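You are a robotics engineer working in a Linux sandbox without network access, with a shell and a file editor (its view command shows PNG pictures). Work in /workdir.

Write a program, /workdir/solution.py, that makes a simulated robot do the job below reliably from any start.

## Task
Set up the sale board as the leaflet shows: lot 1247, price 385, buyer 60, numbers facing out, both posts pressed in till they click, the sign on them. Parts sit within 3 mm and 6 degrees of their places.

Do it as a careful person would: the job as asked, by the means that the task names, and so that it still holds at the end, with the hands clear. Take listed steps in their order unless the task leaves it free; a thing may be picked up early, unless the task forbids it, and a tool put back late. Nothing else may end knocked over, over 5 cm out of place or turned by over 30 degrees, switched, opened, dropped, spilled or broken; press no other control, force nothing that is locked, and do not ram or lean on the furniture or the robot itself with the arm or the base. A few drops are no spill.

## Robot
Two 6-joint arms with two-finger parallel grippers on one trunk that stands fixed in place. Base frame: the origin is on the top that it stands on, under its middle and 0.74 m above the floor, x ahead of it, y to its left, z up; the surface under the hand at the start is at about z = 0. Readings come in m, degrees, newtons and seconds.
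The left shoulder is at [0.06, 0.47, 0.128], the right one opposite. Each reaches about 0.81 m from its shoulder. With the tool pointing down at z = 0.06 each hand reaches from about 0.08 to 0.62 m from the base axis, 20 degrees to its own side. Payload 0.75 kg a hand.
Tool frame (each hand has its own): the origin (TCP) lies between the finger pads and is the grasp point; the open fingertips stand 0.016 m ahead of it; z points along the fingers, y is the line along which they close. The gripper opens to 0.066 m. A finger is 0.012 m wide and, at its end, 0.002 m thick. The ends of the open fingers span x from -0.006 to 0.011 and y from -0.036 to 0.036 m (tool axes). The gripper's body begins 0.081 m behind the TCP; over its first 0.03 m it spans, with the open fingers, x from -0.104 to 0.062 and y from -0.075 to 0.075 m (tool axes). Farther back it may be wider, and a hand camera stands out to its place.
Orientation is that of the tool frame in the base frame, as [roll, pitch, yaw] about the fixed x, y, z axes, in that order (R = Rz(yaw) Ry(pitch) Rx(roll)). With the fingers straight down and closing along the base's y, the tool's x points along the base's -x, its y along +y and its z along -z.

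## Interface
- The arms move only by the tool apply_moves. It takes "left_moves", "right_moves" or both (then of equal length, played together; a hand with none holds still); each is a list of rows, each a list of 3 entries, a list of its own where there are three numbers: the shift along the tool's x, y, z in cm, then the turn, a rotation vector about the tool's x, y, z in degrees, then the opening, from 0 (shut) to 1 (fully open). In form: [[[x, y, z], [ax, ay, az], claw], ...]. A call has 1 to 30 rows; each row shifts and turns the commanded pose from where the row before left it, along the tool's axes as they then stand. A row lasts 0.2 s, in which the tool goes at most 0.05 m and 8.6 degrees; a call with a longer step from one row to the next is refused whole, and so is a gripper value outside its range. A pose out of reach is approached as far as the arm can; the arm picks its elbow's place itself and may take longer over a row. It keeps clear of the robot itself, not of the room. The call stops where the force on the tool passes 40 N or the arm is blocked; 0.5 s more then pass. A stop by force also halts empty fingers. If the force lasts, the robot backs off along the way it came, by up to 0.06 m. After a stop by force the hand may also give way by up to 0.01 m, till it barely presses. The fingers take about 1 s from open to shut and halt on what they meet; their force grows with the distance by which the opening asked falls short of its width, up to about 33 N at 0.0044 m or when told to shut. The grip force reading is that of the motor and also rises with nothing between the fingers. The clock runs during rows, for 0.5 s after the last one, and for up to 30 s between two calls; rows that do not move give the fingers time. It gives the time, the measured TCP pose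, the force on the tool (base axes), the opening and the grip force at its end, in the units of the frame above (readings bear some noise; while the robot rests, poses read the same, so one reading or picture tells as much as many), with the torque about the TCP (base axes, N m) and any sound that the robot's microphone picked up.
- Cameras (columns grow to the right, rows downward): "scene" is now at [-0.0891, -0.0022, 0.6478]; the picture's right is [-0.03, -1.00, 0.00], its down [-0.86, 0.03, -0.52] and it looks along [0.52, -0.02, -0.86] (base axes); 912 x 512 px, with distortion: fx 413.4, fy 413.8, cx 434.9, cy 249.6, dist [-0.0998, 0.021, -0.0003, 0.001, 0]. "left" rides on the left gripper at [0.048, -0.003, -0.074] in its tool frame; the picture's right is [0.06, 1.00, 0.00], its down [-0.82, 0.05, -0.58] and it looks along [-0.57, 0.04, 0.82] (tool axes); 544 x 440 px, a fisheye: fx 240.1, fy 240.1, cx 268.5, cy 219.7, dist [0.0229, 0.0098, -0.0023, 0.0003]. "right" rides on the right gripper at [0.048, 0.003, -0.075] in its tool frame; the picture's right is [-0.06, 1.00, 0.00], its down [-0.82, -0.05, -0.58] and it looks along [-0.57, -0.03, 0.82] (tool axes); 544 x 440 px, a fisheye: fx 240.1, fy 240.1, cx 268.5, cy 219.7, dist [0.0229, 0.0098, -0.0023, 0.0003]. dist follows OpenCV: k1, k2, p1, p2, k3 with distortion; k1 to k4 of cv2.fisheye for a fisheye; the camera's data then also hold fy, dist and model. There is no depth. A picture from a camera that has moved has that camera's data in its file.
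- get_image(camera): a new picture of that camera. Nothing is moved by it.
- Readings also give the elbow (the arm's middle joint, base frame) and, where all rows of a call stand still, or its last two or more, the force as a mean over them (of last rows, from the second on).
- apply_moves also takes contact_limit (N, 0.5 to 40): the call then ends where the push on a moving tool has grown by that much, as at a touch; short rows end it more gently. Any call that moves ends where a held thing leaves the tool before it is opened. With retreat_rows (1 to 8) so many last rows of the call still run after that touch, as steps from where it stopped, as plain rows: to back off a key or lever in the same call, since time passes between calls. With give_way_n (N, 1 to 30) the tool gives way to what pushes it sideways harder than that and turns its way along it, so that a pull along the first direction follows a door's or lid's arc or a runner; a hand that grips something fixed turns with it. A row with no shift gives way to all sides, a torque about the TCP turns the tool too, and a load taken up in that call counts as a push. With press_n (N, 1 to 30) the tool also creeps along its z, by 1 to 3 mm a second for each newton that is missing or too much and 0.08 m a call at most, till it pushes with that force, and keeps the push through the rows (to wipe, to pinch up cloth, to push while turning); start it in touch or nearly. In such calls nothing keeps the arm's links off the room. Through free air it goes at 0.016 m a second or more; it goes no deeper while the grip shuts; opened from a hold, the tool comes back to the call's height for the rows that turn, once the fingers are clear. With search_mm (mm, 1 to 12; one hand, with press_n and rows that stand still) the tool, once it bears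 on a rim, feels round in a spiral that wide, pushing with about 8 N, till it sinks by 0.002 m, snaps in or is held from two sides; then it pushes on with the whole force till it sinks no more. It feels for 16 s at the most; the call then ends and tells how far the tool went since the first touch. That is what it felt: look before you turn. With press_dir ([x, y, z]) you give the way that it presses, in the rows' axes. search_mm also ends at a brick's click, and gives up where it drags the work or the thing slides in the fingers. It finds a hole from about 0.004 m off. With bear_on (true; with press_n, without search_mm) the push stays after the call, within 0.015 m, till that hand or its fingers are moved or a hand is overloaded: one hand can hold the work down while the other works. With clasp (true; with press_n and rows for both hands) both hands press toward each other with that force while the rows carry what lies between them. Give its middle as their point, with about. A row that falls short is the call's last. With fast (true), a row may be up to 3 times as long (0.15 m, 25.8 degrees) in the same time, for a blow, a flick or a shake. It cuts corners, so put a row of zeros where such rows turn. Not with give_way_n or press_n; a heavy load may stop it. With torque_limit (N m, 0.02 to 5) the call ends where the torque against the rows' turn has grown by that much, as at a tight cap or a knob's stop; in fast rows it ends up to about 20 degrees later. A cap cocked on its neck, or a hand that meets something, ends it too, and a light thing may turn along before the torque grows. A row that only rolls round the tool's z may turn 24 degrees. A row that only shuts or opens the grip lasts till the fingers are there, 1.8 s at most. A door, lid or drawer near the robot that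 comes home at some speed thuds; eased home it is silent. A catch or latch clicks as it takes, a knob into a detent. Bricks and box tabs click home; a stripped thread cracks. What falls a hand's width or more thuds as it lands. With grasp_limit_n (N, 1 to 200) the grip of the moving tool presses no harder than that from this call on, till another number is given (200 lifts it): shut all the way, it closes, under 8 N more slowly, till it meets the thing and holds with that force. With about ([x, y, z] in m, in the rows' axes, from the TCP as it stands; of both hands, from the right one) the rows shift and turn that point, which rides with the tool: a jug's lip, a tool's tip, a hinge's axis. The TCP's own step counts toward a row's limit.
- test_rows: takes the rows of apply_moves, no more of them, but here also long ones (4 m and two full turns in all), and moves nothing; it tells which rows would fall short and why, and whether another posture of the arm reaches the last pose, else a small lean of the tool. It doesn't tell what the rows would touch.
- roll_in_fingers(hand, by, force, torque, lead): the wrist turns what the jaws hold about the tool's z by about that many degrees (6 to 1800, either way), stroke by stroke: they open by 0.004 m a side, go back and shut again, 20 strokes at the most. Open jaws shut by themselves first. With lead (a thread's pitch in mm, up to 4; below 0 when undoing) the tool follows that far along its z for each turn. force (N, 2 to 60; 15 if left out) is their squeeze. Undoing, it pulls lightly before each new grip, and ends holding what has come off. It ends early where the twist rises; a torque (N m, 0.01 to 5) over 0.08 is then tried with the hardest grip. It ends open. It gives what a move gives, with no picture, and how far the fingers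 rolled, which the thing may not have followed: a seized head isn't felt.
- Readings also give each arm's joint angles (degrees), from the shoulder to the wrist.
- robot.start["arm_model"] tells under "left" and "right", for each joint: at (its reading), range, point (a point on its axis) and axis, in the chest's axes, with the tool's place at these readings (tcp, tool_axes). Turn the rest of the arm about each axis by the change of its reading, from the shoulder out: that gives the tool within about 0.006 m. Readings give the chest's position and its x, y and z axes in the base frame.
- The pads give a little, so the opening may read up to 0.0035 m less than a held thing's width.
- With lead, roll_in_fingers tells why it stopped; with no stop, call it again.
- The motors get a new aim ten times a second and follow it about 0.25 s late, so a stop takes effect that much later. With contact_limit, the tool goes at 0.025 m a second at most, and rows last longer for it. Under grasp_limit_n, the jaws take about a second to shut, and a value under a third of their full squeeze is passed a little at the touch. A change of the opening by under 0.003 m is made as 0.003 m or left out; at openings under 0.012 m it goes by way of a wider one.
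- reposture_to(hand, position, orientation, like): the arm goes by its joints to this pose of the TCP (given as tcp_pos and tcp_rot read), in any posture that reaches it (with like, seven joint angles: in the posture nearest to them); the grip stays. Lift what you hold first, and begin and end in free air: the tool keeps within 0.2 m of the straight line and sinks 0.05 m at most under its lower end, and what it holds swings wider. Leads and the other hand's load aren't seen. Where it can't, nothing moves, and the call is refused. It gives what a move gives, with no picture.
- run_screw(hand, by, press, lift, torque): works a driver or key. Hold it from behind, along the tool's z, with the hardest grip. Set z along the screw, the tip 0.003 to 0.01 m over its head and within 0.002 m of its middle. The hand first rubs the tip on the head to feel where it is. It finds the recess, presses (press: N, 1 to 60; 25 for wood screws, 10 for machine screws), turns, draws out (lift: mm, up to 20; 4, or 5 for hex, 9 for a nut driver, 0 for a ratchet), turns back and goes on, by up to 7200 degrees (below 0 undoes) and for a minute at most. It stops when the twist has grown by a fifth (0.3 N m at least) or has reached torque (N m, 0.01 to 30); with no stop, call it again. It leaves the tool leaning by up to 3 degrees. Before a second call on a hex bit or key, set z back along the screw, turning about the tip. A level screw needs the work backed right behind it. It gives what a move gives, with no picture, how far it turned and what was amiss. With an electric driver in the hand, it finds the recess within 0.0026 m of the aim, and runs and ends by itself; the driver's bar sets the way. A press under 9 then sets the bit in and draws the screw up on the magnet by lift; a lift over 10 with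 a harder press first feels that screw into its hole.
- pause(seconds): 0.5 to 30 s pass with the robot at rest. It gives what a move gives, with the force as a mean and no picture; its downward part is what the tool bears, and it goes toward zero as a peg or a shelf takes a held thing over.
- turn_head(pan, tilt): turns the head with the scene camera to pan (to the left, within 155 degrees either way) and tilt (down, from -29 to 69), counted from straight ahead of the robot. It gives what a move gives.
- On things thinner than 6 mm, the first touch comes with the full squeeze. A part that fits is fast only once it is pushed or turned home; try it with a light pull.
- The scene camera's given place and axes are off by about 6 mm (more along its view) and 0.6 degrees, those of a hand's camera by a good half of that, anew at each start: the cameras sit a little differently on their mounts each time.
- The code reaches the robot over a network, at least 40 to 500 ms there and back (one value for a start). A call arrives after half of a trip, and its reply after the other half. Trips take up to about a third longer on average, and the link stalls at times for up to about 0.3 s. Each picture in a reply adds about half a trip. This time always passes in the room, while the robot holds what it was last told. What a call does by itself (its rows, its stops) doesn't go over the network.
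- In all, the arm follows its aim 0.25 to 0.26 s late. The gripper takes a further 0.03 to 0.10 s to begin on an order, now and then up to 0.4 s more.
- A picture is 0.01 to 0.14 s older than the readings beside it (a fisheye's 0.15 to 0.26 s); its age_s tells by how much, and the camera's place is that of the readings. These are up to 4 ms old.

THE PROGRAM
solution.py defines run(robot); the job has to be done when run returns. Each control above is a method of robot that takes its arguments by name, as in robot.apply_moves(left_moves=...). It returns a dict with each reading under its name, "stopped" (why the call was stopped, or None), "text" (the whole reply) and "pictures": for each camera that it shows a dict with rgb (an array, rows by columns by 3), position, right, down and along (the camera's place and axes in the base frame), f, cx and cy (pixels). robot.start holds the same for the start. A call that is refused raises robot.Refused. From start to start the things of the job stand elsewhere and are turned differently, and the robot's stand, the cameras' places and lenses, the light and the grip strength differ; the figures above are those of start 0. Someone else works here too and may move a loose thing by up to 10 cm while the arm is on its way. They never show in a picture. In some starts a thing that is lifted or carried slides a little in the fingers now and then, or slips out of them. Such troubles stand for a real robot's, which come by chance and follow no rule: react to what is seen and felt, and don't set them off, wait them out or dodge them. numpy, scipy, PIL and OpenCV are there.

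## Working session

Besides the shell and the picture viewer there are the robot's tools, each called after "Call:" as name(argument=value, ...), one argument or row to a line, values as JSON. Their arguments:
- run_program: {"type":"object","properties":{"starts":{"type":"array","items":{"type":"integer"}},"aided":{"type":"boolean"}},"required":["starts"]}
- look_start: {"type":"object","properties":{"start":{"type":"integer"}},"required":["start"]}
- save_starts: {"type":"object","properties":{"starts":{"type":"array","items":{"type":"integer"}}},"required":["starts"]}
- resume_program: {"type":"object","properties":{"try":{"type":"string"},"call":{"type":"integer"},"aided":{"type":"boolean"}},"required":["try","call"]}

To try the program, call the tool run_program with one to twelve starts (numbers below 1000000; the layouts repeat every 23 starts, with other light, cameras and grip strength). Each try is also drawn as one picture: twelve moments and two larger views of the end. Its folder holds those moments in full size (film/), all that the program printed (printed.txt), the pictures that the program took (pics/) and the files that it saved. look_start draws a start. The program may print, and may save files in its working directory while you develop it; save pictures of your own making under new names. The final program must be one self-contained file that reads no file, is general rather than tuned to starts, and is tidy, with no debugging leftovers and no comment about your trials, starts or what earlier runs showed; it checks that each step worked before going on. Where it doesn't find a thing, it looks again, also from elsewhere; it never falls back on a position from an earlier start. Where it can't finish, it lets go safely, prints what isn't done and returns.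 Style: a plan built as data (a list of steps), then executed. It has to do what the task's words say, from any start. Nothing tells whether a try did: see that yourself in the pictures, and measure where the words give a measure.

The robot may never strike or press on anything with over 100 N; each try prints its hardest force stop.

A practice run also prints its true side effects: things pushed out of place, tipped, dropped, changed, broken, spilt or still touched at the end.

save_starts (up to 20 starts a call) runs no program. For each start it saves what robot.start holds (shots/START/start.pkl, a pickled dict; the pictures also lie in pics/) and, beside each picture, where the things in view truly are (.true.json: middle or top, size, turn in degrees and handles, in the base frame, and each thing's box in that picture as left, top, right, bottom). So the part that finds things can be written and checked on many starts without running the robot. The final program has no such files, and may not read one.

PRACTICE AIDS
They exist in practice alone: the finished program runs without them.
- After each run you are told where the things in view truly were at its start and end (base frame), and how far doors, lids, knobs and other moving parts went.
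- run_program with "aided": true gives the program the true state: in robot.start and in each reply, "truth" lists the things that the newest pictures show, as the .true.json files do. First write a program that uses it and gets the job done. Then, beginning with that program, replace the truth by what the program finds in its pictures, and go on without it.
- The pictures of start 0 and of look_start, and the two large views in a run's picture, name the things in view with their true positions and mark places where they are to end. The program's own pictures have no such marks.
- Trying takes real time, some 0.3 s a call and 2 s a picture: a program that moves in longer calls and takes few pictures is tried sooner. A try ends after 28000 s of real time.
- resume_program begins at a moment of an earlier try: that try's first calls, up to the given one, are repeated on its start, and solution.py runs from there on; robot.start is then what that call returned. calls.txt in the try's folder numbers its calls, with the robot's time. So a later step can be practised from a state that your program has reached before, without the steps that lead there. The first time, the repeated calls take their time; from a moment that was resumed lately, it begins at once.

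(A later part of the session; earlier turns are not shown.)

```bash
cd /workdir; cat src/65_planner.py; cat src/60_paths.py
```

```text
# ---------------------------------------------------------------- planning

BACK, LIFT = shift(z=-.047), shift(z=.038)
TAKING_ROOM, LEAVING_ROOM = 12 * MM, 9 * MM

# A grip is the tool's pose in a thing's frame, first with open jaws and then shut, for they turn a skew thing square.
Grip = namedtuple('Grip', 'open shut span width cost')
# A leg begins a way over some stops on the table to one of the goals; to press a post there are no stops at all.
Leg = namedtuple('Leg', 'hand grip stops goal cost')
Drag = namedtuple('Drag', 'hand grip path blockers cost')


def grips_on(shape, anchors, jaws, tilts):
    """The grips that leave the palm clear, of all anchors (pose, cost), jaws and tilts about their closing line.
    Jaws are: their yaw when open and when shut (degrees), the thing's width for each (mm), and a cost."""
    solid, grips = Solids([(shape, np.eye(4))]), []
    for (anchor, extra), (yaw, square, span, width, cost), half, tilt in itertools.product(anchors, jaws, (0, 180), tilts):
        tools = anchor @ turn(2, (np.array([yaw, square]) + half) * DEG) @ turn(1, tilt * DEG) @ DOWN @ pose(-PAD)
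        if solid.distance(apply(tools[1], GRIPPER[GRIPPER_SIDE == 0])).min() > 8 * MM:
            grips.append(Grip(*tools, span * MM, width * MM, cost + extra))
    return grips


def round_jaws(width):
    return [(yaw, yaw, width, width, 0) for yaw in range(0, 180, 15)]


FLAT_JAWS = [(0, 0, 18, 18, 0)]
BLOCK_JAWS = FLAT_JAWS + [(90, 90, 40, 40, 1), (66, 66, 44, 42, 3), (114, 114, 44, 42, 3)] + [
    (side * yaw, 0, span, 18, cost) for yaw, span, cost in ((15, 26, 2), (30, 33, 4)) for side in (-1, 1)]
BLOCK_GRIPS = grips_on(BLOCKS['white'], [(T @ shift(z=.035), 0) for T in TURNOVERS[::2]], BLOCK_JAWS,
                       range(-70, 71, 10))
GRIPS = dict(sign=grips_on(SIGN, [(shift(x * MM, 0, .026), (x / 40) ** 2) for x in range(-60, 61, 20)], FLAT_JAWS,
                           range(-50, 51, 10)),
             post=grips_on(POST, [(shift(z=.043), 0)], round_jaws(14), range(-50, 1, 10))
             + grips_on(POST, [(shift(z=.043), 0)], round_jaws(14)[::6], [*range(-130, -59, 10), *range(60, 131, 10)]),
             edge=grips_on(SIGN, [(shift(x * MM, 0, .025) @ turn(0, side * 90 * DEG), 0) for x in (-45, 45)
                                  for side in (-1, 1)], [(0, 0, 50, 50, 0)], range(-40, 41, 10)),
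             pin=grips_on(POST, [(shift(z=.0855), 0)], round_jaws(8), range(-50, 51, 10)),
             board=grips_on(BOARD, [(shift(-.095, y * MM, (height + 19) * MM), 0) for _, _, _, height, y, _ in STEPS],
                            [(0, 0, 12, 12, 0)], range(-50, 51, 10)),
             **dict.fromkeys(DIGITS, BLOCK_GRIPS))


def stances(tools):
    """The tool at a grip, backed away from it and lifted from it."""
    return np.array([tools, tools @ BACK, LIFT @ tools])


def awkwardness(hand, tools, allowance=0.):
    """The cost of gripping at tool poses, by their lean and by the joints' leeway; infinite out of reach."""
    lean = np.arccos(np.clip(-tools[..., 2, 2], -1, 1))
    costs = (lean / (30 * DEG)) ** 2 + (tools[..., 2, 1] / .12) ** 2
    worthwhile = (costs < 9) & (norm(tools[..., :3, 3] - HAND_LENGTH * tools[..., :3, 2] - SHOULDER[hand]) < .61)
    spare = np.full(costs.shape, -np.inf)
    spare[worthwhile] = leeway(hand, inverse(hand, stances(tools[worthwhile]))).min(0)
    return np.where(spare > -allowance, costs + np.clip(1 - spare / (5 * DEG), 0, 2) ** 2, np.inf)


def crowding(room, tools, openings):
    """The cost of what stands close to the hand at tool poses, and of mishaps there; infinite where it would touch."""
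    q = inverse(room.hand, stances(tools))
    spare = room.clearance(q.reshape(-1, 6), np.tile(openings, 3), loaded=False).reshape(3, -1).min(0)
    mishaps = sum(np.exp(-(((tools - snag) / (.7, .7, .7, .04)) ** 2).sum((1, 2))) for snag in room.snags)
    return np.where(spare > .5 * MM, np.clip((8 * MM - spare) / (4 * MM), 0, 9) ** 2 + 3 * mishaps, np.inf)


def table_sites(belief, thing, rests, count, keep_clear):
    """Free places on the mat for a thing: those planned for it before, and new ones, most where both hands reach."""
    count *= len(BLOCK_GRIPS) // len(GRIPS[thing.kind])
    x, y = RANDOM.uniform(.07, .56, 12 * count), RANDOM.normal(0, RANDOM.choice([.06, .2], 12 * count))
    sites = pose(np.c_[x, y, 0 * x]) @ turn(2, RANDOM.uniform(-np.pi, np.pi, len(x))) @ RANDOM.choice(rests, len(x))
    sites, solids = np.array([*thing.stops, *sites]), Solids(belief.bodies([thing, *HANDS]) + list(keep_clear))
    for points in (thing.shape.centres, np.vstack(thing.shape.corners), thing.shape.outline[::3]):
        points = apply(sites, points)
        on_mat = ((points > belief.mat.min(0) + .03) & (points < belief.mat.max(0) - .03))[..., :2].all((1, 2))
        sites = sites[on_mat & (solids.distance(points).min(1) > .018)] if len(sites) else sites
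    return sites[:count]


class Transfer:
    """The ways to take a thing to one of its goal poses, or aside if it has none, with stops at spare sites.

    Its tables run over site, hand and grip. Site 0 is where the thing is; the last grip is the one it is held by.
    """

    def __init__(self, belief, thing, goals, spares):
        self.held = thing.parent in HANDS and (HANDS.index(thing.parent), len(GRIPS[thing.kind]))
        width = belief.openings[thing.parent] if self.held else 0
        self.grips = GRIPS[thing.kind] + [Grip(inv(thing.relative), inv(thing.relative), width, width, 0)]
        opened, shut, self.spans, _, extras = (np.array(column) for column in zip(*self.grips))
        self.sites, self.goals = np.array([belief.where(thing), *goals, *spares]), len(goals)
        self.tools = self.sites[:, None] @ opened
        self.rooms = [Room(belief, hand, [thing, other], arm_bodies(other, PARKED[other], FULL_OPENING))
                      for hand, other in OTHER.items()]
        allowances = np.zeros(self.tools.shape[:2])
        allowances[1 + len(goals):], allowances[:, -1] = -1.5 * DEG, DEG
        self.costs = np.stack([awkwardness(hand, self.tools, allowances) + extras for hand in HANDS], 1)
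        self.costs += norm(self.sites[:, :2, 3] - self.sites[0, :2, 3])[:, None, None]
        self.unchecked = np.isfinite(self.costs)
        self.becomes = np.array([abs(opened[:-1] - T).sum((1, 2)).argmin() for T in shut[:-1]] + [len(shut) - 1])
        self.barred = np.tile(np.where(self.becomes == np.arange(len(shut)), 0, np.inf), (len(self.sites), 1, 1))
        self.barred[0] = np.inf
        if thing.parent is belief.board:
            self.costs[0] += self.barred[-1]
        self.ends = np.arange(len(self.sites)) <= (len(goals) or np.inf)
        self.relay_cost = 3.5 if thing.kind in DIGITS else 7

    def cheapest(self):
        """The cost and the links (site, hand, grip) of the best way, as far as the tables know."""
        onward = np.where(self.ends, 0, np.inf)
        for _ in range(3):
            puts = self.costs + self.barred + onward[:, None, None]
            takes = self.costs + puts.min(0)[:, self.becomes]
            takes[..., -1] = np.inf
            onward = np.where(self.ends, 0, takes.min((1, 2)) + self.relay_cost)
        hand, grip = self.held or divmod(takes[0].argmin(), len(self.grips))
        cost, links = puts[:, hand, grip].min() if self.held else takes[0, hand, grip], [(0, hand, grip)]
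        while np.isfinite(cost):
            site = puts[:, hand, self.becomes[grip]].argmin()
            links.append((site, hand, self.becomes[grip]))
            if self.ends[site]:
                break
            hand, grip = divmod(takes[site].argmin(), len(self.grips))
            links.append((site, hand, grip))
        return cost, links

    def first_leg(self):
        """Checks the best way for room, with the next best grips at its sites, till one stands."""
        for _ in range(200):
            cost, links = self.cheapest()
            doubtful = [link for link in links[bool(self.held):] if self.unchecked[link]]
            if not np.isfinite(cost):
                break
            if not doubtful:
                (_, hand, grip), last = links[0], links[-1][0]
                stops = [self.sites[site] for site, _, _ in links[1::2] if site > self.goals]
                note('plan', round(cost, 1), [(int(s), HANDS[h][0], int(g), round(float(self.costs[s, h, g]), 1)) for s, h, g in links])  #dev
                return Leg(HANDS[hand], self.grips[grip], stops, last - 1, cost)
            for site, hand, grip in doubtful:
                waiting = np.flatnonzero(self.unchecked[site, hand])
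                batch = np.union1d([grip], waiting[np.argsort(self.costs[site, hand, waiting])[:8]])
                batch = batch[self.unchecked[site, hand, batch]]
                if len(batch):
                    openings = self.spans[batch] + (LEAVING_ROOM if site else TAKING_ROOM)
                    self.costs[site, hand, batch] += crowding(self.rooms[hand], self.tools[site, batch], openings)
                    self.unchecked[site, hand, batch] = False
        return None


def plan_leg(belief, thing, goals, rests, keep_clear=()):
    """The first leg of a transfer; more and more spare sites are tried while the best way is awkward."""
    best = None
    for count, good_enough in ((5, 5), (200, 14), (900, 0)):
        transfer = Transfer(belief, thing, goals, table_sites(belief, thing, rests, count, keep_clear))
        leg = transfer.first_leg()
        if leg and (best is None or leg.cost < best.cost):
            best = leg
        if best and best.cost < good_enough or goals and np.isinf(transfer.costs[1:1 + len(goals)]).all():
            break
    return best


def plan_grip(belief, thing, grips):
    """The best of these grips on a thing where it is, or None."""
    tools, legs = belief.where(thing) @ np.array([grip.open for grip in grips]), []
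    for hand in HANDS:
        costs = awkwardness(hand, tools)
        best = np.argsort(costs)[:min(np.isfinite(costs).sum(), 40)]
        if len(best):
            costs[best] += crowding(Room(belief, hand, [thing]), tools[best], [grips[0].span + TAKING_ROOM] * len(best))
            legs += [Leg(hand, grips[k], None, None, costs[k]) for k in best if np.isfinite(costs[k])]
    return min(legs, key=lambda leg: leg.cost, default=None)


def plan_pass(belief, thing):
    """The joint angles at which a hand can offer what it holds to the other hand, and the grip for that one."""
    giver, taker, grips = thing.parent, OTHER[thing.parent], GRIPS[thing.kind]
    x, y, z, yaw, roll = RANDOM.uniform((.25, -.15, .15, -np.pi, -1.2), (.45, .15, .3, np.pi, 1.2), (2000, 5)).T
    sites = pose(np.c_[x, y, z]) @ turn(2, yaw) @ turn(0, roll)
    offers = inverse(giver, sites @ inv(thing.relative))
    fit = (leeway(giver, offers) > 8 * DEG) & (abs(roll) > .5)
    offers, tools = offers[fit], sites[fit, None] @ np.array([grip.open for grip in grips])
    costs = 6 * tools[..., 2, 2] + 6 * forward(giver, offers)[:, None, 2, 2] + [grip.cost for grip in grips]
    costs[leeway(taker, inverse(taker, stances(tools))).min(0) < 8 * DEG] = np.inf
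    for site, k in zip(*np.unravel_index(np.argsort(costs, None)[:min(np.isfinite(costs).sum(), 1500)], costs.shape)):
        room = Room(belief, taker, [thing, giver], arm_bodies(giver, offers[site], belief.openings[giver]))
        if (room.clearance(inverse(taker, stances(tools[site, k])), FULL_OPENING / 2).min() > 15 * MM
                and Room(belief, giver).clearance(offers[site], FULL_OPENING) > TRAVEL_ROOM):
            return offers[site], grips[k]
    raise Trouble(f'the hands have no place to pass the {thing.name}')


def remoteness(boards, spots, hands):
    """How far spots on the board lie outside the easy reach of those hands, for each of the board's poses."""
    spots = apply(boards, spots)
    reach = np.min([norm(spots + .285 * UP - SHOULDER[hand]) for hand in hands], 0)
    return ((np.maximum(reach - .58, 0) ** 2 + np.maximum(.19 - spots[..., 0], 0) ** 2) / .03 ** 2).sum(-1)


def plan_drags(belief, spots, movable):
    """Pulls on the board's labels that bring spots on it within reach: the first of them for either hand, and for
    each hand. The board trails the hand as on a pivot. Blockers are the movable things that must go first."""
    board = belief.board
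    start, centre, gyration = belief.where(board), np.array([0, .026, 0]), .15
    loose = [thing for thing in belief.things if thing is not board and thing.parent is None]
    outlines = [apply(belief.where(thing), thing.shape.outline) for thing in loose] + [np.vstack(BODY.corners)]
    tolls = np.array([4 if thing in movable else np.inf for thing in loose] + [np.inf])
    opened, efforts, pulls = np.array([grip.open for grip in GRIPS['board']]), {}, []
    pivots = apply(opened, PAD)[:, 0] * (1, 1, 0)
    for hand in HANDS:
        efforts[hand] = awkwardness(hand, start @ opened)
        reached = np.isfinite(efforts[hand])
        if reached.any():
            efforts[hand][reached] += crowding(Room(belief, hand), start @ opened[reached], np.full(reached.sum(), .026))

    def gaps(T):
        return np.array([norm(np.maximum(abs(apply(inv(T), points)) - BOARD.high, 0)[:, :2]).min() for points in outlines])

    first_gaps = gaps(start)
    for pivot, heading in itertools.product(np.unique(pivots.round(4), axis=0), np.arange(0, 360, 10) * DEG):
        path, step, blocked = [start], np.array([np.cos(heading), np.sin(heading), 0]) * .01, np.zeros(len(tolls), bool)
        worst = np.array([efforts[hand] for hand in HANDS]) + np.where(norm(pivots - pivot) < MM, 0, np.inf)
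        for _ in range(24):
            lever = path[-1][:3, :3] @ (pivot - centre)
            swing = np.cross(lever, step)[2] / (gyration ** 2 + lever @ lever)
            path = path + [pose(step) @ path[-1] @ pose(pivot) @ turn(2, swing) @ pose(-pivot)]
            blocked = blocked | (gaps(path[-1]) < np.minimum(.012 + .0008 * len(path), first_gaps - MM))
            worst = np.maximum(worst, [awkwardness(hand, path[-1] @ opened) for hand in HANDS])
            cost = tolls[blocked].sum() + .15 * len(path) + worst.min()
            if np.isinf(cost):
                break
            hand, grip = divmod(worst.argmin(), len(opened))
            blockers = [thing for thing, there in zip(loose, blocked) if there]
            pulls.append(Drag(HANDS[hand], GRIPS['board'][grip], path, blockers, cost))
    ends, drags = np.array([start] + [pull.path[-1] for pull in pulls]), {}
    for hands in (HANDS, HANDS[:1], HANDS[1:]) if pulls else ():
        remote = remoteness(ends, spots, HANDS) + 5 * remoteness(ends, spots[:1], hands)
        best = (remote[1:] + [pull.cost for pull in pulls]).argmin()
        if remote[1 + best] < remote[0] - 2:
            drags[best] = pulls[best]
    return list(drags.values())
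# ---------------------------------------------------------------- paths

DOWN = turn(1, np.pi)
PARKED = {hand: inverse(hand, pose(SHOULDER[hand] + (.19, 0, .18)) @ DOWN) for hand in HANDS}
ARM_POINTS = [(1, np.array([.2 * UP, .3 * UP, ELBOW])), (2, np.outer(np.linspace(.05, .3, 6), UP))]
ARM_RADIUS, TRAVEL_ROOM = 52 * MM, 20 * MM
EFFORT = np.array([.45, .45, .35, .2, .25, .12])


class Room:
    """All that one arm has to keep clear of, but for the given things; what the hand holds goes with it."""

    def __init__(self, belief, hand, without=(), extra=()):
        held = [thing for thing in belief.things if thing.parent == hand]
        (_, right, _), (far, left, _) = belief.mat.min(0) / MM, belief.mat.max(0) / MM
        bounds = [box(-500, 1000, -1000, 1000, -100, 0), box(far, far + 200, -900, 900, 0, 900),
                  box(-400, far, right - 200, right, 0, 900), box(200, far, left + 80, left + 300, 0, 280),
                  rod(119, 0, 88, 60, 470), rod(119, 0, 88, 60, -470)]
        walls = Shape([(corners, 'robot') for corners in bounds])
        mislaid = [(thing.shape, belief.where(thing)) for thing in belief.stock
                   if not thing.known and belief.board in (thing, thing.parent)]
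        self.hand, self.snags = hand, [tool for who, tool in belief.snags if who == hand]
        self.solids = Solids(belief.bodies([hand, *held, *without]) + [(walls, np.eye(4)), *mislaid, *extra])
        self.load = np.vstack([np.zeros((0, 3))] + [apply(thing.relative, thing.shape.outline) for thing in held])

    def clearance(self, q, opening, loaded=True):
        """The least room that the arm has at each of the joint angles q."""
        frames, load = links(self.hand, np.atleast_2d(q)), self.load[:len(self.load) * loaded]
        points = np.vstack([GRIPPER, load])
        points = points + np.multiply.outer(opening / 2, np.outer(np.pad(GRIPPER_SIDE, (0, len(load))), (0, 1, 0)))
        arm = np.concatenate([apply(frames[k], along) for k, along in ARM_POINTS], 1)
        room = self.solids.distance(apply(frames[-1], points), .04) - np.pad(GRIPPER_ROOM, (0, len(load)))
        folded = apply(inv(frames[1]) @ frames[-1], points[..., ::4, :])
        own = norm(folded - np.clip(folded, 0, .3 * UP)).min(1)
        return np.minimum(room.min(1), np.minimum(own, self.solids.distance(arm, .08).min(1)) - ARM_RADIUS)

    def route(self, start, goal, opening):
        """The shortest of the roomiest ways over raised and drawn-in postures, as joint angles, or None."""
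        ends = np.array([start, goal])
        at_ends, known = self.clearance(ends, opening), {}
        postures = [[end] + self.ways_out(end) for end in ends]

        def shortfall(a, b):
            key = a.tobytes() + b.tobytes()
            if key not in known:
                q = np.linspace(a, b, 3 + int(norm((b - a) * EFFORT) / .012))
                gone = np.maximum(norm((q[:, None] - ends) * EFFORT) - .03, 0)
                needed = np.minimum((at_ends + .15 * gone).min(1), TRAVEL_ROOM)
                known[key] = ((needed - self.clearance(q, opening)) / np.maximum(needed, 5 * MM)).max()
            return known[key]

        ways = [[start, a, b, goal] for a in postures[0] for b in postures[1]]
        ways += [[start, a, c, d, b, goal] for a in postures[0][1:4] for b in postures[1][1:4]
                 for c in postures[0][-3:] for d in postures[1][-3:]]
        ways = [[q for q, after in zip(way, way[1:] + [None]) if q is not after] for way in ways]
        ways.sort(key=lambda way: norm(np.diff(way, axis=0) * EFFORT).sum() + .02 * len(way))
        for allowed, way in itertools.product((.15, .35, .6), ways):
            if all(shortfall(a, b) < allowed for a, b in zip(way, way[1:])):
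                return self.paced(way, opening)
        return None

    def paced(self, way, opening):
        """A way cut into steps that are the shorter, the less room there is."""
        steps = [way[0]]
        for corner in way[1:]:
            while steps[-1] is not corner:
                left = norm((corner - steps[-1]) * EFFORT)
                ahead = steps[-1] + np.outer([0, min(.03 / (left + 1e-9), 1)], corner - steps[-1])
                room = self.clearance(ahead, opening).min()
                stride = np.interp(room, (.008, .018, .027), (.012, .025, .055))
                steps.append(corner if left < stride else steps[-1] + (corner - steps[-1]) * stride / left)
        return steps[1:]

    def ways_out(self, q):
        T = forward(self.hand, q)
        moved = [shift(z=.03) @ T, T @ shift(z=-.04), shift(z=.07) @ T, shift(z=.12) @ T, shift(z=.19) @ T]
        ways = [inverse(self.hand, T) for T in moved] + [q - np.array([0, lean, 0, 0, 0, 0]) * DEG for lean in (14, 30)]
        ways += [np.r_[q[0], np.array(posture) * DEG, q[5]] for posture in ((-12, 85, 0, 100), (-38, 112, 0, 100))]
        return list(np.clip(ways, np.minimum(JOINT_LOW[self.hand], q), np.maximum(JOINT_HIGH[self.hand], q)))


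def stations(belief, hands, spots, normals, close, lowest=.12):
    """Hands and joint angles, the best first, from which a camera sees spots that face along the normals.
    A spot counts by its normal's length, in full when it is seen as large as from straight ahead at `close`."""
    ranked = []
    for hand in hands:
        near = spots[RANDOM.integers(len(spots), size=12000)] * (1, 1, 0)
        places = near + RANDOM.uniform((-1, -1, 0), (1, 1, 1), near.shape) * (close, close, .33 - lowest) + lowest * UP
        leans = twist(RANDOM.normal(size=(len(near), 6)) * (0, 0, 0, .4, .4, 0))
        q = inverse(hand, pose(places) @ leans @ turn(2, RANDOM.uniform(-np.pi, np.pi, len(near))) @ DOWN)
        q = q[(leeway(hand, q) > 5 * DEG) & (abs(q[:, 3]) < 60 * DEG)]
        eyes = forward(hand, q) @ belief.mounts[hand]
        seen, toward = unit(apply(inv(eyes), spots)), eyes[:, None, :3, 3] - spots
        merits = np.clip((unit(toward) * normals).sum(-1) * close / norm(toward), 0, norm(normals))
        merits *= (seen[..., 1] < -.17) & (seen[..., 2] > .68)
        merits /= 1 + .3 * norm((q - belief.joints(hand)) * EFFORT)[:, None]
        room, order = Room(belief, hand), np.argsort(-merits.sum(1))[:150]
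        for k in order[room.clearance(q[order], FULL_OPENING) > 24 * MM][:40] if len(q) else ():
            unhidden = room.solids.cast(eyes[k, :3, 3], -unit(toward[k]))[0] > norm(toward[k]) - 3 * MM
            ranked.append((merits[k] @ unhidden, hand, q[k]))
    return [(hand, q) for merit, hand, q in sorted(ranked, key=lambda entry: -entry[0]) if merit > 0]
```

```bash
cd /workdir/dev; cat n.sh; W=170 ./n.sh 29 11 | head -70; echo; W=170 ./n.sh 29 3 | head -60
```

```text
#!/bin/bash
# n.sh RUN START [grep args]: the notes of a try
f=/workdir/runs/$(printf %03d $1)_start$2/notes.txt; shift 2
sed 's/np.float64(\([^)]*\))/\1/g; s/  */ /g' $f | cut -c1-${W:-230} | grep "${@:-.}"
[5 t=6.0] found scene board 9 [ 0.33 -0.06 0. ] [0. 0. 1.] 0.95 0.97
[5 t=6.0] found scene leaflet 10 [ 0.55 -0.38 0. ] [0. 0. 1.] 0.9 0.76
[5 t=6.0] found scene sign 11 [0.31 0.29 0. ] [0. 0. 1.] 0.94 0.48
[5 t=6.0] found scene holder 12 [ 0.24 -0.3 0. ] [0. 0. 1.] 0.92 1.0
[5 t=6.0] found scene white 15 [ 0.13 -0.06 0. ] [0. 0. 1.] 1.0 0.99
[5 t=6.0] found scene white 16 [0.53 0.16 0. ] [0. 0. 1.] 1.0 1.0
[5 t=6.0] found scene white 17 [ 0.39 -0.3 0. ] [0. 0. 1.] 0.97 1.0
[5 t=6.0] found scene white 18 [ 0.32 -0.3 0. ] [0. 0. 1.] 0.86 0.97
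[5 t=6.0] found scene yellow 19 [0.26 0.22 0. ] [0. 0. 1.] 0.9 1.0
[5 t=6.0] found scene yellow 20 [ 0.16 -0.16 0. ] [0. 0. 1.] 0.95 1.0
[5 t=6.0] found scene yellow 21 [ 0.2 -0.41 0. ] [0. 0. 1.] 1.0 1.0
[5 t=6.0] found scene yellow 22 [0.15 0.05 0. ] [0. 0. 1.] 0.93 1.0
[5 t=6.0] found scene blue 23 [ 0.29 -0.4 0. ] [0. 0. 1.] 1.0 0.71
[5 t=6.0] found scene blue 24 [0.14 0.2 0. ] [0. 0. 1.] 0.87 0.91
[12 t=25.4] ===== the left post
[12 t=25.4] plan 0.1 [(0, 'r', 35, 0.0), (9, 'r', 35, 0.1)]
[12 t=25.4] plan 0.1 [(0, 'r', 11, 0.0), (11, 'r', 11, 0.1)]
[14 t=30.8] home 0 [ 1.44 -2.98 0.18] 3.33
[16 t=32.5] home 1 [ 0.61 -0.1 0.71] 0.71
[16 t=32.5] home 0 [ 0.65 -0.47 -46.29] 13.92
[18 t=34.6] home 1 [-1.4 -0.05 -1.36] 1.55
[19 t=35.9] shut post 12.9 for 14.0
[20 t=37.5] plan 0.1 [(0, 'r', 208, 0.0), (22, 'r', 208, 0.1)]
[24 t=50.9] home 0 [-2.13 -0.29 0.21] 2.67
[24 t=50.9] home 0 [-2.13 -0.29 -6.79] 3.37
[26 t=52.4] home 1 [-0.81 0.51 -0.11] 0.97
[27 t=55.6] touched 3.9 [-1.7 0.9]
[28 t=56.6] entered 7.2 [-0.6 0.2]
[29 t=58.2] lowered to 1.4 3 [ 0. 2. 14.]
[32 t=61.0] put post [ 0.07 -0.03 0.29 0.17 -0.31 -0.63] (53, 0.94)
[35 t=70.8] ===== the left post
[37 t=76.9] home 0 [-0.59 0.48 1.01] 0.93
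[37 t=76.9] home 0 [ -0.7 0.53 -45.99] 13.83
[39 t=79.3] home 1 [-0.82 0.17 -0.04] 1.02
[40 t=80.8] shut post 7.0 for 8.0
[41 t=82.2] apply_moves {'heard': 'snap'}
[41 t=82.2] pressed 12 [-0.64 0.46 2.56] [ 0. 0. 24.]
[46 t=91.4] ===== the right post
[46 t=91.4] plan 0.6 [(0, 'r', 4, 0.1), (1, 'r', 4, 0.5)]
[48 t=97.5] home 0 [ 1.14 0.64 -0.6 ] 1.44
[48 t=97.5] home 0 [ -0.48 8.17 -46.96] 16.33
[50 t=99.6] home 1 [-0.82 0.59 -1. ] 1.16
[51 t=101.0] shut post 12.9 for 14.0
[52 t=102.6] plan 0.5 [(0, 'r', 208, 0.1), (1, 'r', 208, 0.5)]
[56 t=109.6] home 0 [-0.68 0.64 1.71] 1.52
[56 t=109.6] home 0 [-0.68 0.64 -5.29] 2.15
[61 t=114.7] home 1 [0.83 2.25 4.26] 3.6
[66 t=119.4] home 2 [-0.88 1.3 0.3 ] 1.71
[69 t=121.9] home 3 [0.1 0.12 0.9 ] 0.47
[70 t=125.0] touched 3.1 [0. 0.5]
[71 t=125.9] entered 8.0 [ 0. -0.1]
[72 t=127.7] lowered to 2.9 3 [ 5. 15. 2.]
[73 t=129.3] lowered to 1.6 9 [ 5. 15. 13.]
[76 t=132.1] put post [-0.21 -0.32 0.41 -0.13 0.59 0.21] (65, 0.81)
[78 t=138.1] miss scene post 13 3.0 [(21, 0.3, 1.0, 1), (16, 0.9, 1.0, 4)]
[78 t=138.1] ===== the right post
[78 t=138.1] plan 0.0 [(0, 'l', 89, 0.0), (10, 'l', 89, 0.0)]
[80 t=146.2] home 0 [ 2.72 -0.92 -10.1 ] 5.6
[82 t=148.0] miss left post 13 3.0 [(46, 0.45, 1.0, 1), (36, 0.73, 1.0, 5)]
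[82 t=148.0] home 1 [ 4.81 0.19 -5.18] 5.58
[84 t=149.8] miss left post 13 3.0 [(44, 0.48, 1.0, 1), (49, 0.86, 1.0, 0)]
[84 t=149.8] home 2 [ 0.57 -0.37 4.81] 1.69
[84 t=149.8] home 0 [ 0.22 -0.3 -42.18] 12.67
[86 t=151.8] miss left post 13 3.0 [(72, 0.47, 1.0, 0), (55, 0.59, 1.0, 7)]
[86 t=151.8] miss left post 13 20.0 [(55, 0.59, 1.0, 7), (65, 0.77, 1.0, 1)]
[86 t=151.8] home 1 [0.5 0.09 4.9 ] 1.65
[87 t=153.5] shut post 12.8 for 14.0
[88 t=155.3] plan 0.0 [(0, 'l', 208, 0.0), (13, 'l', 208, 0.0)]
[92 t=164.5] miss left post 13 14.999999999999998 [(81, 0.72, 1.0, 1), (77, 0.85, 1.0, 1)]
[92 t=164.5] home 0 [ 0.24 -1.71 -4.38] 2.36

[5 t=10.8] found scene board 9 [ 0.39 -0.05 0. ] [0. 0. 1.] 0.98 0.97
[5 t=10.8] found scene leaflet 10 [ 0.63 -0.41 0. ] [0. 0. 1.] 0.7 0.79
[5 t=10.8] found scene sign 11 [0.4 0.15 0. ] [0. 0. 1.] 0.94 0.81
[5 t=10.8] found scene white 15 [0.14 0.08 0. ] [0. 0. 1.] 1.0 0.99
[5 t=10.8] found scene white 16 [0.19 0.03 0. ] [0. 0. 1.] 1.0 0.99
[5 t=10.8] found scene white 17 [0.1 0.05 0. ] [0. 0. 1.] 0.97 0.93
[5 t=10.8] found scene white 18 [ 0.2 -0.23 0. ] [0. 0. 1.] 0.96 0.98
[5 t=10.8] found scene yellow 19 [0.49 0.26 0. ] [0. 0. 1.] 0.97 0.99
[5 t=10.8] found scene yellow 20 [ 0.13 -0.21 0. ] [0. 0. 1.] 0.98 1.0
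[5 t=10.8] found scene yellow 21 [0.24 0.39 0. ] [0. 0. 1.] 0.86 0.99
[5 t=10.8] found scene yellow 22 [0.31 0.27 0. ] [0. 0. 1.] 0.84 0.99
[5 t=10.8] found scene blue 23 [ 0.42 -0.43 0. ] [0. 0. 1.] 1.0 0.78
[5 t=10.8] found scene blue 24 [0.5 0.32 0. ] [0. 0. 1.] 0.95 0.78
[12 t=37.4] found right holder 12 [ 0.26 -0.36 0. ] [0. 0. 1.] 0.98 0.99
[14 t=42.4] ===== the left post
[14 t=42.4] plan 0.2 [(0, 'r', 137, 0.0), (5, 'r', 137, 0.2)]
[14 t=42.4] plan 0.2 [(0, 'r', 131, 0.0), (6, 'r', 131, 0.2)]
[16 t=49.1] home 0 [ 0.63 -0.52 0.49] 0.96
[16 t=49.1] home 0 [ 0.52 -0.64 -46.51] 14.08
[18 t=51.4] home 1 [ 1.58 -0.43 -1.07] 1.72
[19 t=53.5] shut post 12.8 for 14.0
[20 t=55.3] plan 0.2 [(0, 'r', 208, 0.0), (8, 'r', 208, 0.2)]
[22 t=57.4] miss right holder 12 0.15 [(74, 0.42, 0.92, 2), (76, 1.0, 0.98, 0)]
[24 t=62.2] home 0 [0.05 3.71 1.45] 3.98
[24 t=62.2] home 0 [ 0.05 3.71 -5.55] 4.29
[26 t=64.2] home 1 [0.35 0.57 0.37] 0.73
[27 t=67.9] entered 4.8 [0.4 1.3]
[28 t=69.9] lowered to 1.8 3 [-3. -6. 8.]
[31 t=74.5] put post [-0.6 0.4 0.29 0.65 0.92 -0.24] (56, 0.87)
[34 t=84.6] ===== the left post
[36 t=89.6] home 0 [ 0.41 1.09 -0.11] 1.23
[36 t=89.6] home 0 [ 0.86 0.92 -47.1 ] 14.19
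[38 t=92.2] home 1 [1.01 0.23 0.07] 1.09
[39 t=94.2] shut post 7.0 for 8.0
[40 t=96.0] apply_moves {'heard': 'snap'}
[40 t=96.0] pressed 12 [0.37 1.19 2.55] [ 2. 0. 22.]
[45 t=104.8] ===== the right post
[45 t=104.8] plan 1.3 [(0, 'r', 105, 0.4), (2, 'r', 105, 0.9)]
[47 t=111.5] home 0 [ 1.98 -1.07 1.04] 2.38
[47 t=111.5] home 0 [ 8.27 13.42 -43.22] 20.49
[49 t=113.8] home 1 [-0.02 0.86 -0.77] 0.97
[50 t=115.8] shut post 12.8 for 14.0
[51 t=117.6] plan 0.9 [(0, 'r', 208, 0.4), (2, 'r', 208, 0.9)]
[55 t=126.3] home 0 [ 1.98 -0.14 8.42] 3.44
[55 t=126.3] home 0 [ 1.98 -0.14 1.42] 2.34
[60 t=132.4] home 1 [ 0.31 -0.68 3.14] 1.34
[61 t=135.2] touched 3.4 [-0.1 -0.1]
[62 t=136.4] entered 6.6 [ 0.1 -0.3]
[63 t=139.0] lowered to 1.0 3 [ 3. 4. 12.]
[66 t=143.2] put post [-0.24 0.78 0.46 1.16 0.55 -0.22] (58, 0.9)
[68 t=150.4] miss scene holder 12 0.15 [(58, 0.71, 0.97, 1), (58, 1.0, 0.99, 0)]
[68 t=150.4] miss scene post 13 3.0 [(25, 0.43, 1.0, 0), (26, 0.78, 1.0, 4)]
[68 t=150.4] ===== the right post
[68 t=150.4] plan 0.0 [(0, 'l', 71, 0.0), (21, 'l', 71, 0.0)]
[70 t=157.5] home 0 [-0.06 -1.61 0.42] 2.41
[70 t=157.5] home 0 [ 3.91 -1. -46.4 ] 14.65
[72 t=160.4] miss left post 13 3.0 [(81, 0.43, 1.0, 1), (87, 0.91, 0.95, 3)]
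[72 t=160.4] home 1 [ 1.89 -0.93 4.46] 3.3
[74 t=162.7] home 2 [ 1.24 -0.6 1.06] 1.67
[75 t=164.5] shut post 12.8 for 14.0
```

```bash
cd /workdir/dev; W=150 ./n.sh 29 11 -v "home\|found\|plan" | sed -n 14,70p; echo; W=150 ./n.sh 29 3 -v "home\|found\|plan" | sed -n 14,50p; echo;  W=150 ./n.sh 29 13 -v "home\|found scene [wyb]\|plan" | tail -40
```

```text
[71 t=125.9] entered 8.0 [ 0. -0.1]
[72 t=127.7] lowered to 2.9 3 [ 5. 15. 2.]
[73 t=129.3] lowered to 1.6 9 [ 5. 15. 13.]
[76 t=132.1] put post [-0.21 -0.32 0.41 -0.13 0.59 0.21] (65, 0.81)
[78 t=138.1] miss scene post 13 3.0 [(21, 0.3, 1.0, 1), (16, 0.9, 1.0, 4)]
[78 t=138.1] ===== the right post
[82 t=148.0] miss left post 13 3.0 [(46, 0.45, 1.0, 1), (36, 0.73, 1.0, 5)]
[84 t=149.8] miss left post 13 3.0 [(44, 0.48, 1.0, 1), (49, 0.86, 1.0, 0)]
[86 t=151.8] miss left post 13 3.0 [(72, 0.47, 1.0, 0), (55, 0.59, 1.0, 7)]
[86 t=151.8] miss left post 13 20.0 [(55, 0.59, 1.0, 7), (65, 0.77, 1.0, 1)]
[87 t=153.5] shut post 12.8 for 14.0
[92 t=164.5] miss left post 13 14.999999999999998 [(81, 0.72, 1.0, 1), (77, 0.85, 1.0, 1)]
[94 t=166.4] miss left post 13 14.999999999999998 [(81, 0.67, 1.0, 0), (82, 0.83, 1.0, 1)]
[95 t=169.9] touched 4.1 [-0. -0.1]
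[96 t=170.9] entered 8.2 [0.6 0.1]
[97 t=172.6] lowered to -2.5 3 [ 0. -1. 4.]
[100 t=175.4] put post [ 0.1 0.02 0.32 -0.27 -0.26 -0.79] (53, 0.8)
[102 t=181.5] miss scene post 13 3.0 [(25, 0.41, 1.0, 0), (19, 0.85, 1.0, 5)]
[102 t=181.5] ===== the right post
[106 t=190.8] miss left post 13 3.0 [(77, 0.27, 1.0, 6), (65, 0.87, 0.99, 6)]
[108 t=192.5] miss left white 15 0.15 [(14, 0.88, 0.0, 1), (14, 1.0, 0.0, 0)]
[109 t=194.1] shut post 12.9 for 14.0
[114 t=206.8] touched 4.0 [-0.3 -0.8]
[115 t=208.0] entered 7.4 [0. 0.4]
[116 t=210.0] apply_moves {'heard': 'snap'}
[116 t=210.0] lowered to 2.6 3 [ 2. -6. 15.]
[117 t=211.3] lowered to 0.3 9 [-2. 3. 21.]
[120 t=214.5] put post [ 0.18 0.41 0.14 0.29 -0.32 0.67] (56, 0.94)
[123 t=222.4] miss scene post 13 3.0 [(22, 0.43, 1.0, 0), (19, 0.86, 1.0, 4)]
[123 t=222.4] ===== the right post
[125 t=229.1] miss left post 13 3.0 [(47, 0.58, 1.0, 2), (54, 0.83, 0.98, 4)]
[131 t=236.1] shut post 12.8 for 14.0
[133 t=239.2] apply_moves {'stopped': 'stopped in row 4 (left hand): the force on the tool passed its limit at 40 N (the readings are from after the s
[133 t=239.2] gap 123.4 0.045
[133 t=239.2] TROUBLE the left hand was held up on its way 
[135 t=241.0] miss left board 9 0.15 [(196, 0.07, 0.92, 1), (196, 0.31, 0.92, 4)]
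[135 t=241.0] lost board 9
[135 t=241.0] miss left holder 12 0.15 [(35, 0.0, 0.92, 0), (34, 0.1, 0.97, 1)]
[135 t=241.0] miss left post 13 0.3 [(100, 0.15, 1.0, 0), (99, 0.3, 0.98, 13)]
[135 t=241.0] miss left post 13 14.999999999999998 [(100, 0.15, 1.0, 0), (93, 0.78, 1.0, 20)]
[135 t=241.0] miss left white 18 0.15 [(30, 0.0, 0.97, 0), (30, 0.02, 1.0, 1)]
[137 t=246.1] apply_moves {'stopped': 'stopped in row 5 (left hand): the force on the tool passed its limit at 40 N (the readings are from after the s
[137 t=246.1] gap 404.1 0.045
[137 t=246.1] TROUBLE the left hand was held up on its way 
[139 t=247.6] miss left sign 11 0.15 [(135, 0.47, 0.69, 1), (136, 0.47, 0.7, 0)]
[139 t=247.6] miss left post 13 0.3 [(94, 0.11, 0.93, 0), (96, 0.59, 0.99, 12)]
[139 t=247.6] miss left post 13 14.999999999999998 [(94, 0.11, 0.93, 0), (92, 0.72, 0.99, 4)]
[139 t=247.6] miss left white 15 0.15 [(15, 1.0, 0.12, 1), (14, 0.91, 0.09, 0)]
[141 t=252.1] apply_moves {'stopped': 'stopped in row 6 (left hand): the force on the tool passed its limit at 40 N (the readings are from after the s
[141 t=252.1] gap 375.5 0.045
[141 t=252.1] TROUBLE the left hand was held up on its way 
[143 t=253.6] miss left post 13 0.3 [(92, 0.11, 0.99, 0), (96, 0.29, 0.99, 3)]
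[143 t=253.6] miss left post 13 14.999999999999998 [(92, 0.11, 0.99, 0), (84, 0.72, 0.96, 2)]
[143 t=253.6] miss left white 15 0.15 [(15, 0.7, 0.08, 2), (15, 1.0, 0.13, 0)]
[145 t=258.2] apply_moves {'stopped': 'stopped in row 5 (left hand): the force on the tool passed its limit at 40 N (the readings are from after the s
[145 t=258.2] gap 350.2 0.045
[145 t=258.2] TROUBLE the left hand was held up on its way 

[62 t=136.4] entered 6.6 [ 0.1 -0.3]
[63 t=139.0] lowered to 1.0 3 [ 3. 4. 12.]
[66 t=143.2] put post [-0.24 0.78 0.46 1.16 0.55 -0.22] (58, 0.9)
[68 t=150.4] miss scene holder 12 0.15 [(58, 0.71, 0.97, 1), (58, 1.0, 0.99, 0)]
[68 t=150.4] miss scene post 13 3.0 [(25, 0.43, 1.0, 0), (26, 0.78, 1.0, 4)]
[68 t=150.4] ===== the right post
[72 t=160.4] miss left post 13 3.0 [(81, 0.43, 1.0, 1), (87, 0.91, 0.95, 3)]
[75 t=164.5] shut post 12.8 for 14.0
[83 t=183.4] touched 3.1 [-0.2 0.5]
[84 t=184.9] entered 7.9 [ 0.4 -0.2]
[85 t=186.9] apply_moves {'heard': 'snap'}
[85 t=186.9] lowered to 0.6 3 [ 3. -5. 14.]
[88 t=191.2] put post [ 0.34 -0.06 0.17 -0.05 -0.24 1.11] (55, 0.9)
[91 t=203.1] miss scene post 13 3.0 [(26, 0.39, 1.0, 0), (22, 0.89, 1.0, 3)]
[91 t=203.1] ===== the right post
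[95 t=213.4] miss left post 13 3.0 [(80, 0.5, 1.0, 2), (91, 0.95, 0.94, 3)]
[97 t=215.8] miss left post 13 3.0 [(81, 0.75, 0.95, 1), (85, 0.95, 0.96, 0)]
[98 t=217.7] shut post 12.8 for 14.0
[100 t=222.2] apply_moves {'stopped': 'stopped in row 9 (left hand): the force on the tool passed its limit at 40 N (the readings are from after the s
[100 t=222.2] gap 49.3 0.045
[100 t=222.2] TROUBLE the left hand was held up on its way 
[102 t=224.2] miss left board 9 0.15 [(160, 0.06, 0.82, 1), (201, 0.22, 0.94, 11)]
[102 t=224.2] lost board 9
[102 t=224.2] miss left post 13 0.3 [(97, 0.37, 0.71, 4), (93, 0.68, 1.0, 15)]
[102 t=224.2] miss left post 13 14.999999999999998 [(93, 0.68, 1.0, 15), (94, 0.75, 0.99, 1)]
[104 t=230.7] apply_moves {'stopped': 'stopped in row 8 (left hand): the force on the tool passed its limit at 40 N (the readings are from after the s
[104 t=230.7] gap 380.8 0.045
[104 t=230.7] TROUBLE the left hand was held up on its way 
[106 t=232.4] miss left sign 11 0.15 [(51, 0.28, 0.06, 0), (51, 0.28, 0.03, 0)]
[106 t=232.4] lost sign 11
[106 t=232.4] miss left post 13 0.3 [(97, 0.06, 0.83, 0), (100, 0.27, 0.81, 8)]
[106 t=232.4] miss left post 13 14.999999999999998 [(97, 0.06, 0.83, 0), (86, 0.66, 0.96, 11)]
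[108 t=238.2] apply_moves {'stopped': 'stopped in row 5 (left hand): the force on the tool passed its limit at 40 N (the readings are from after the s
[108 t=238.2] gap 350.8 0.045
[108 t=238.2] TROUBLE the left hand was held up on its way 
[110 t=240.0] miss left post 13 0.3 [(87, 0.32, 0.9, 1), (76, 0.57, 0.97, 24)]
[110 t=240.0] miss left post 13 14.999999999999998 [(87, 0.32, 0.9, 1), (72, 0.75, 0.96, 4)]

[28 t=64.7] lowered to -0.3 3 [ 5. 8. 14.]
[31 t=68.2] miss right post 13 3.0 [(58, 0.71, 0.91, 1), (59, 0.84, 0.88, 3)]
[31 t=68.2] put post [ 4.91 -0.37 2.13 -0.46 -4.92 -1.19] (59, 0.84)
[33 t=74.8] ===== the left post
[40 t=87.7] shut post 6.8 for 8.0
[41 t=89.8] pressed 12 [-1. 0.86 5.29] [ 8. -10. 19.]
[42 t=92.2] apply_moves {'heard': 'snap'}
[42 t=92.2] pressed 20 [ 0.01 -0.51 -0.49] [-10. 12. 19.]
[47 t=102.3] ===== the right post
[52 t=113.1] shut post 13.0 for 14.0
[61 t=128.9] entered 5.3 [ 0.1 -0.3]
[62 t=131.0] lowered to 1.8 3 [ 3. 4. 15.]
[65 t=135.7] put post [-0.07 -0.12 0.31 -0.14 0.46 0.63] (52, 0.83)
[67 t=140.8] ===== the right post
[73 t=153.9] shut post 6.8 for 8.0
[74 t=155.9] apply_moves {'heard': 'snap'}
[74 t=155.9] pressed 12 [-0.3 -0.01 2.52] [ 3. 3. 24.]
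[79 t=166.7] ===== the sign
[83 t=177.0] miss left yellow 22 0.15 [(24, 0.28, 0.93, 0), (24, 0.83, 0.97, 0)]
[84 t=178.9] shut sign 17.7 for 18.0
[85 t=181.5] apply_moves {'stopped': 'stopped in row 6 (left hand): the held thing left the tool; the commanded pose is now the measured one'}
[85 t=181.5] lost sign 11
[85 t=181.5] TROUBLE the sign has slipped from the fingers 
[88 t=185.0] found left sign 11 [0.52 0.2 0. ] [0. 0. 1.] 0.99 0.99
[91 t=193.9] ===== the sign
[97 t=205.6] shut sign 17.7 for 18.0
[99 t=210.7] DROP sign
[102 t=215.9] lost sign 11
[102 t=215.9] TROUBLE the sign has slipped from the fingers 
[104 t=217.3] found left sign 11 [0.47 0.21 0.01] [ 0. -1. 0.] 1.0 0.62
[106 t=224.4] ===== the sign
[112 t=237.5] shut sign 49.3 for 50.0
[114 t=239.3] lettering 0.7782337928472147 -0.004595601560447175
[119 t=256.3] miss right white 18 0.15 [(20, 0.52, 0.99, 1), (20, 0.68, 1.0, 0)]
[122 t=259.8] miss right white 18 0.15 [(15, 0.47, 1.0, 0), (15, 0.47, 1.0, 0)]
[127 t=267.7] shut sign 17.4 for 18.0
[134 t=285.2] ===== the sign
[143 t=301.7] entered 4.6 [-0.9 0.7]
[144 t=303.7] lowered to -0.4 3 [10. 10. 7.]
[147 t=306.9] put sign [-0. 0. 0.03 0.69 0. -0.03] (83, 0.88)
```

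```bash
cd /workdir/runs; grep -H "miss scene" 02[1256]_start*/notes.txt | sed 's/np.float64(\([^)]*\))/\1/g; s/  */ /g' | grep -v " 0.15 " | cut -c1-150 | head -40; echo; grep -H "miss .* post" 02[56]_start*/notes.txt | sed 's/np.float64(\([^)]*\))/\1/g; s/  */ /g' | grep " 3.0 " | cut -c1-150 | head -30
```

```text
022_start204/notes.txt:[392 t=803.1] miss scene sign 11 14.999999999999998 [(89, 0.71, 0.94, 2), (88, 0.85, 0.95, 1)]
022_start205/notes.txt:[367 t=698.6] miss scene post 13 3.0 [(19, 0.46, 0.68, 0), (20, 0.89, 0.96, 2)]
022_start212/notes.txt:[453 t=1071.8] miss scene blue 24 3.0 [(26, 0.28, 0.77, 2), (25, 0.61, 0.76, 4)]
022_start212/notes.txt:[612 t=1362.0] miss scene sign 11 0.3 [(44, 0.79, 0.59, 1), (46, 0.92, 0.68, 1)]
025_start211/notes.txt:[768 t=1409.0] miss scene post 14 3.0 [(27, 0.42, 1.0, 0), (21, 1.0, 1.0, 6)]
026_start237/notes.txt:[337 t=655.8] miss scene sign 11 0.3 [(68, 0.07, 0.46, 3), (73, 0.98, 0.52, 8)]

025_start211/notes.txt:[768 t=1409.0] miss scene post 14 3.0 [(27, 0.42, 1.0, 0), (21, 1.0, 1.0, 6)]
025_start211/notes.txt:[773 t=1420.2] miss right post 14 3.0 [(55, 0.52, 0.99, 3), (57, 0.83, 0.99, 3)]
025_start211/notes.txt:[775 t=1422.1] miss right post 14 3.0 [(61, 0.51, 1.0, 1), (55, 0.65, 1.0, 1)]
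025_start212/notes.txt:[329 t=604.0] miss right post 14 3.0 [(63, 0.57, 0.97, 1), (65, 0.72, 0.99, 2)]
025_start217/notes.txt:[397 t=703.1] miss right post 14 3.0 [(61, 0.68, 0.68, 2), (63, 0.8, 0.67, 1)]
026_start236/notes.txt:[268 t=577.0] miss right post 13 3.0 [(56, 0.49, 0.99, 6), (59, 0.74, 0.99, 2)]
026_start236/notes.txt:[278 t=600.7] miss right post 13 3.0 [(84, 0.48, 1.0, 0), (83, 0.58, 1.0, 0)]
026_start236/notes.txt:[290 t=621.9] miss right post 13 3.0 [(63, 0.61, 0.99, 4), (63, 0.71, 0.99, 1)]
026_start236/notes.txt:[323 t=689.1] miss right post 14 3.0 [(59, 0.58, 1.0, 1), (58, 0.7, 1.0, 0)]
026_start236/notes.txt:[327 t=704.1] miss left post 14 3.0 [(56, 0.75, 1.0, 3), (60, 0.95, 1.0, 3)]
026_start239/notes.txt:[400 t=829.0] miss right post 13 3.0 [(62, 0.65, 0.98, 0), (59, 0.84, 1.0, 0)]
026_start240/notes.txt:[370 t=829.1] miss right post 13 3.0 [(62, 0.7, 0.95, 0), (57, 0.91, 0.99, 1)]
```

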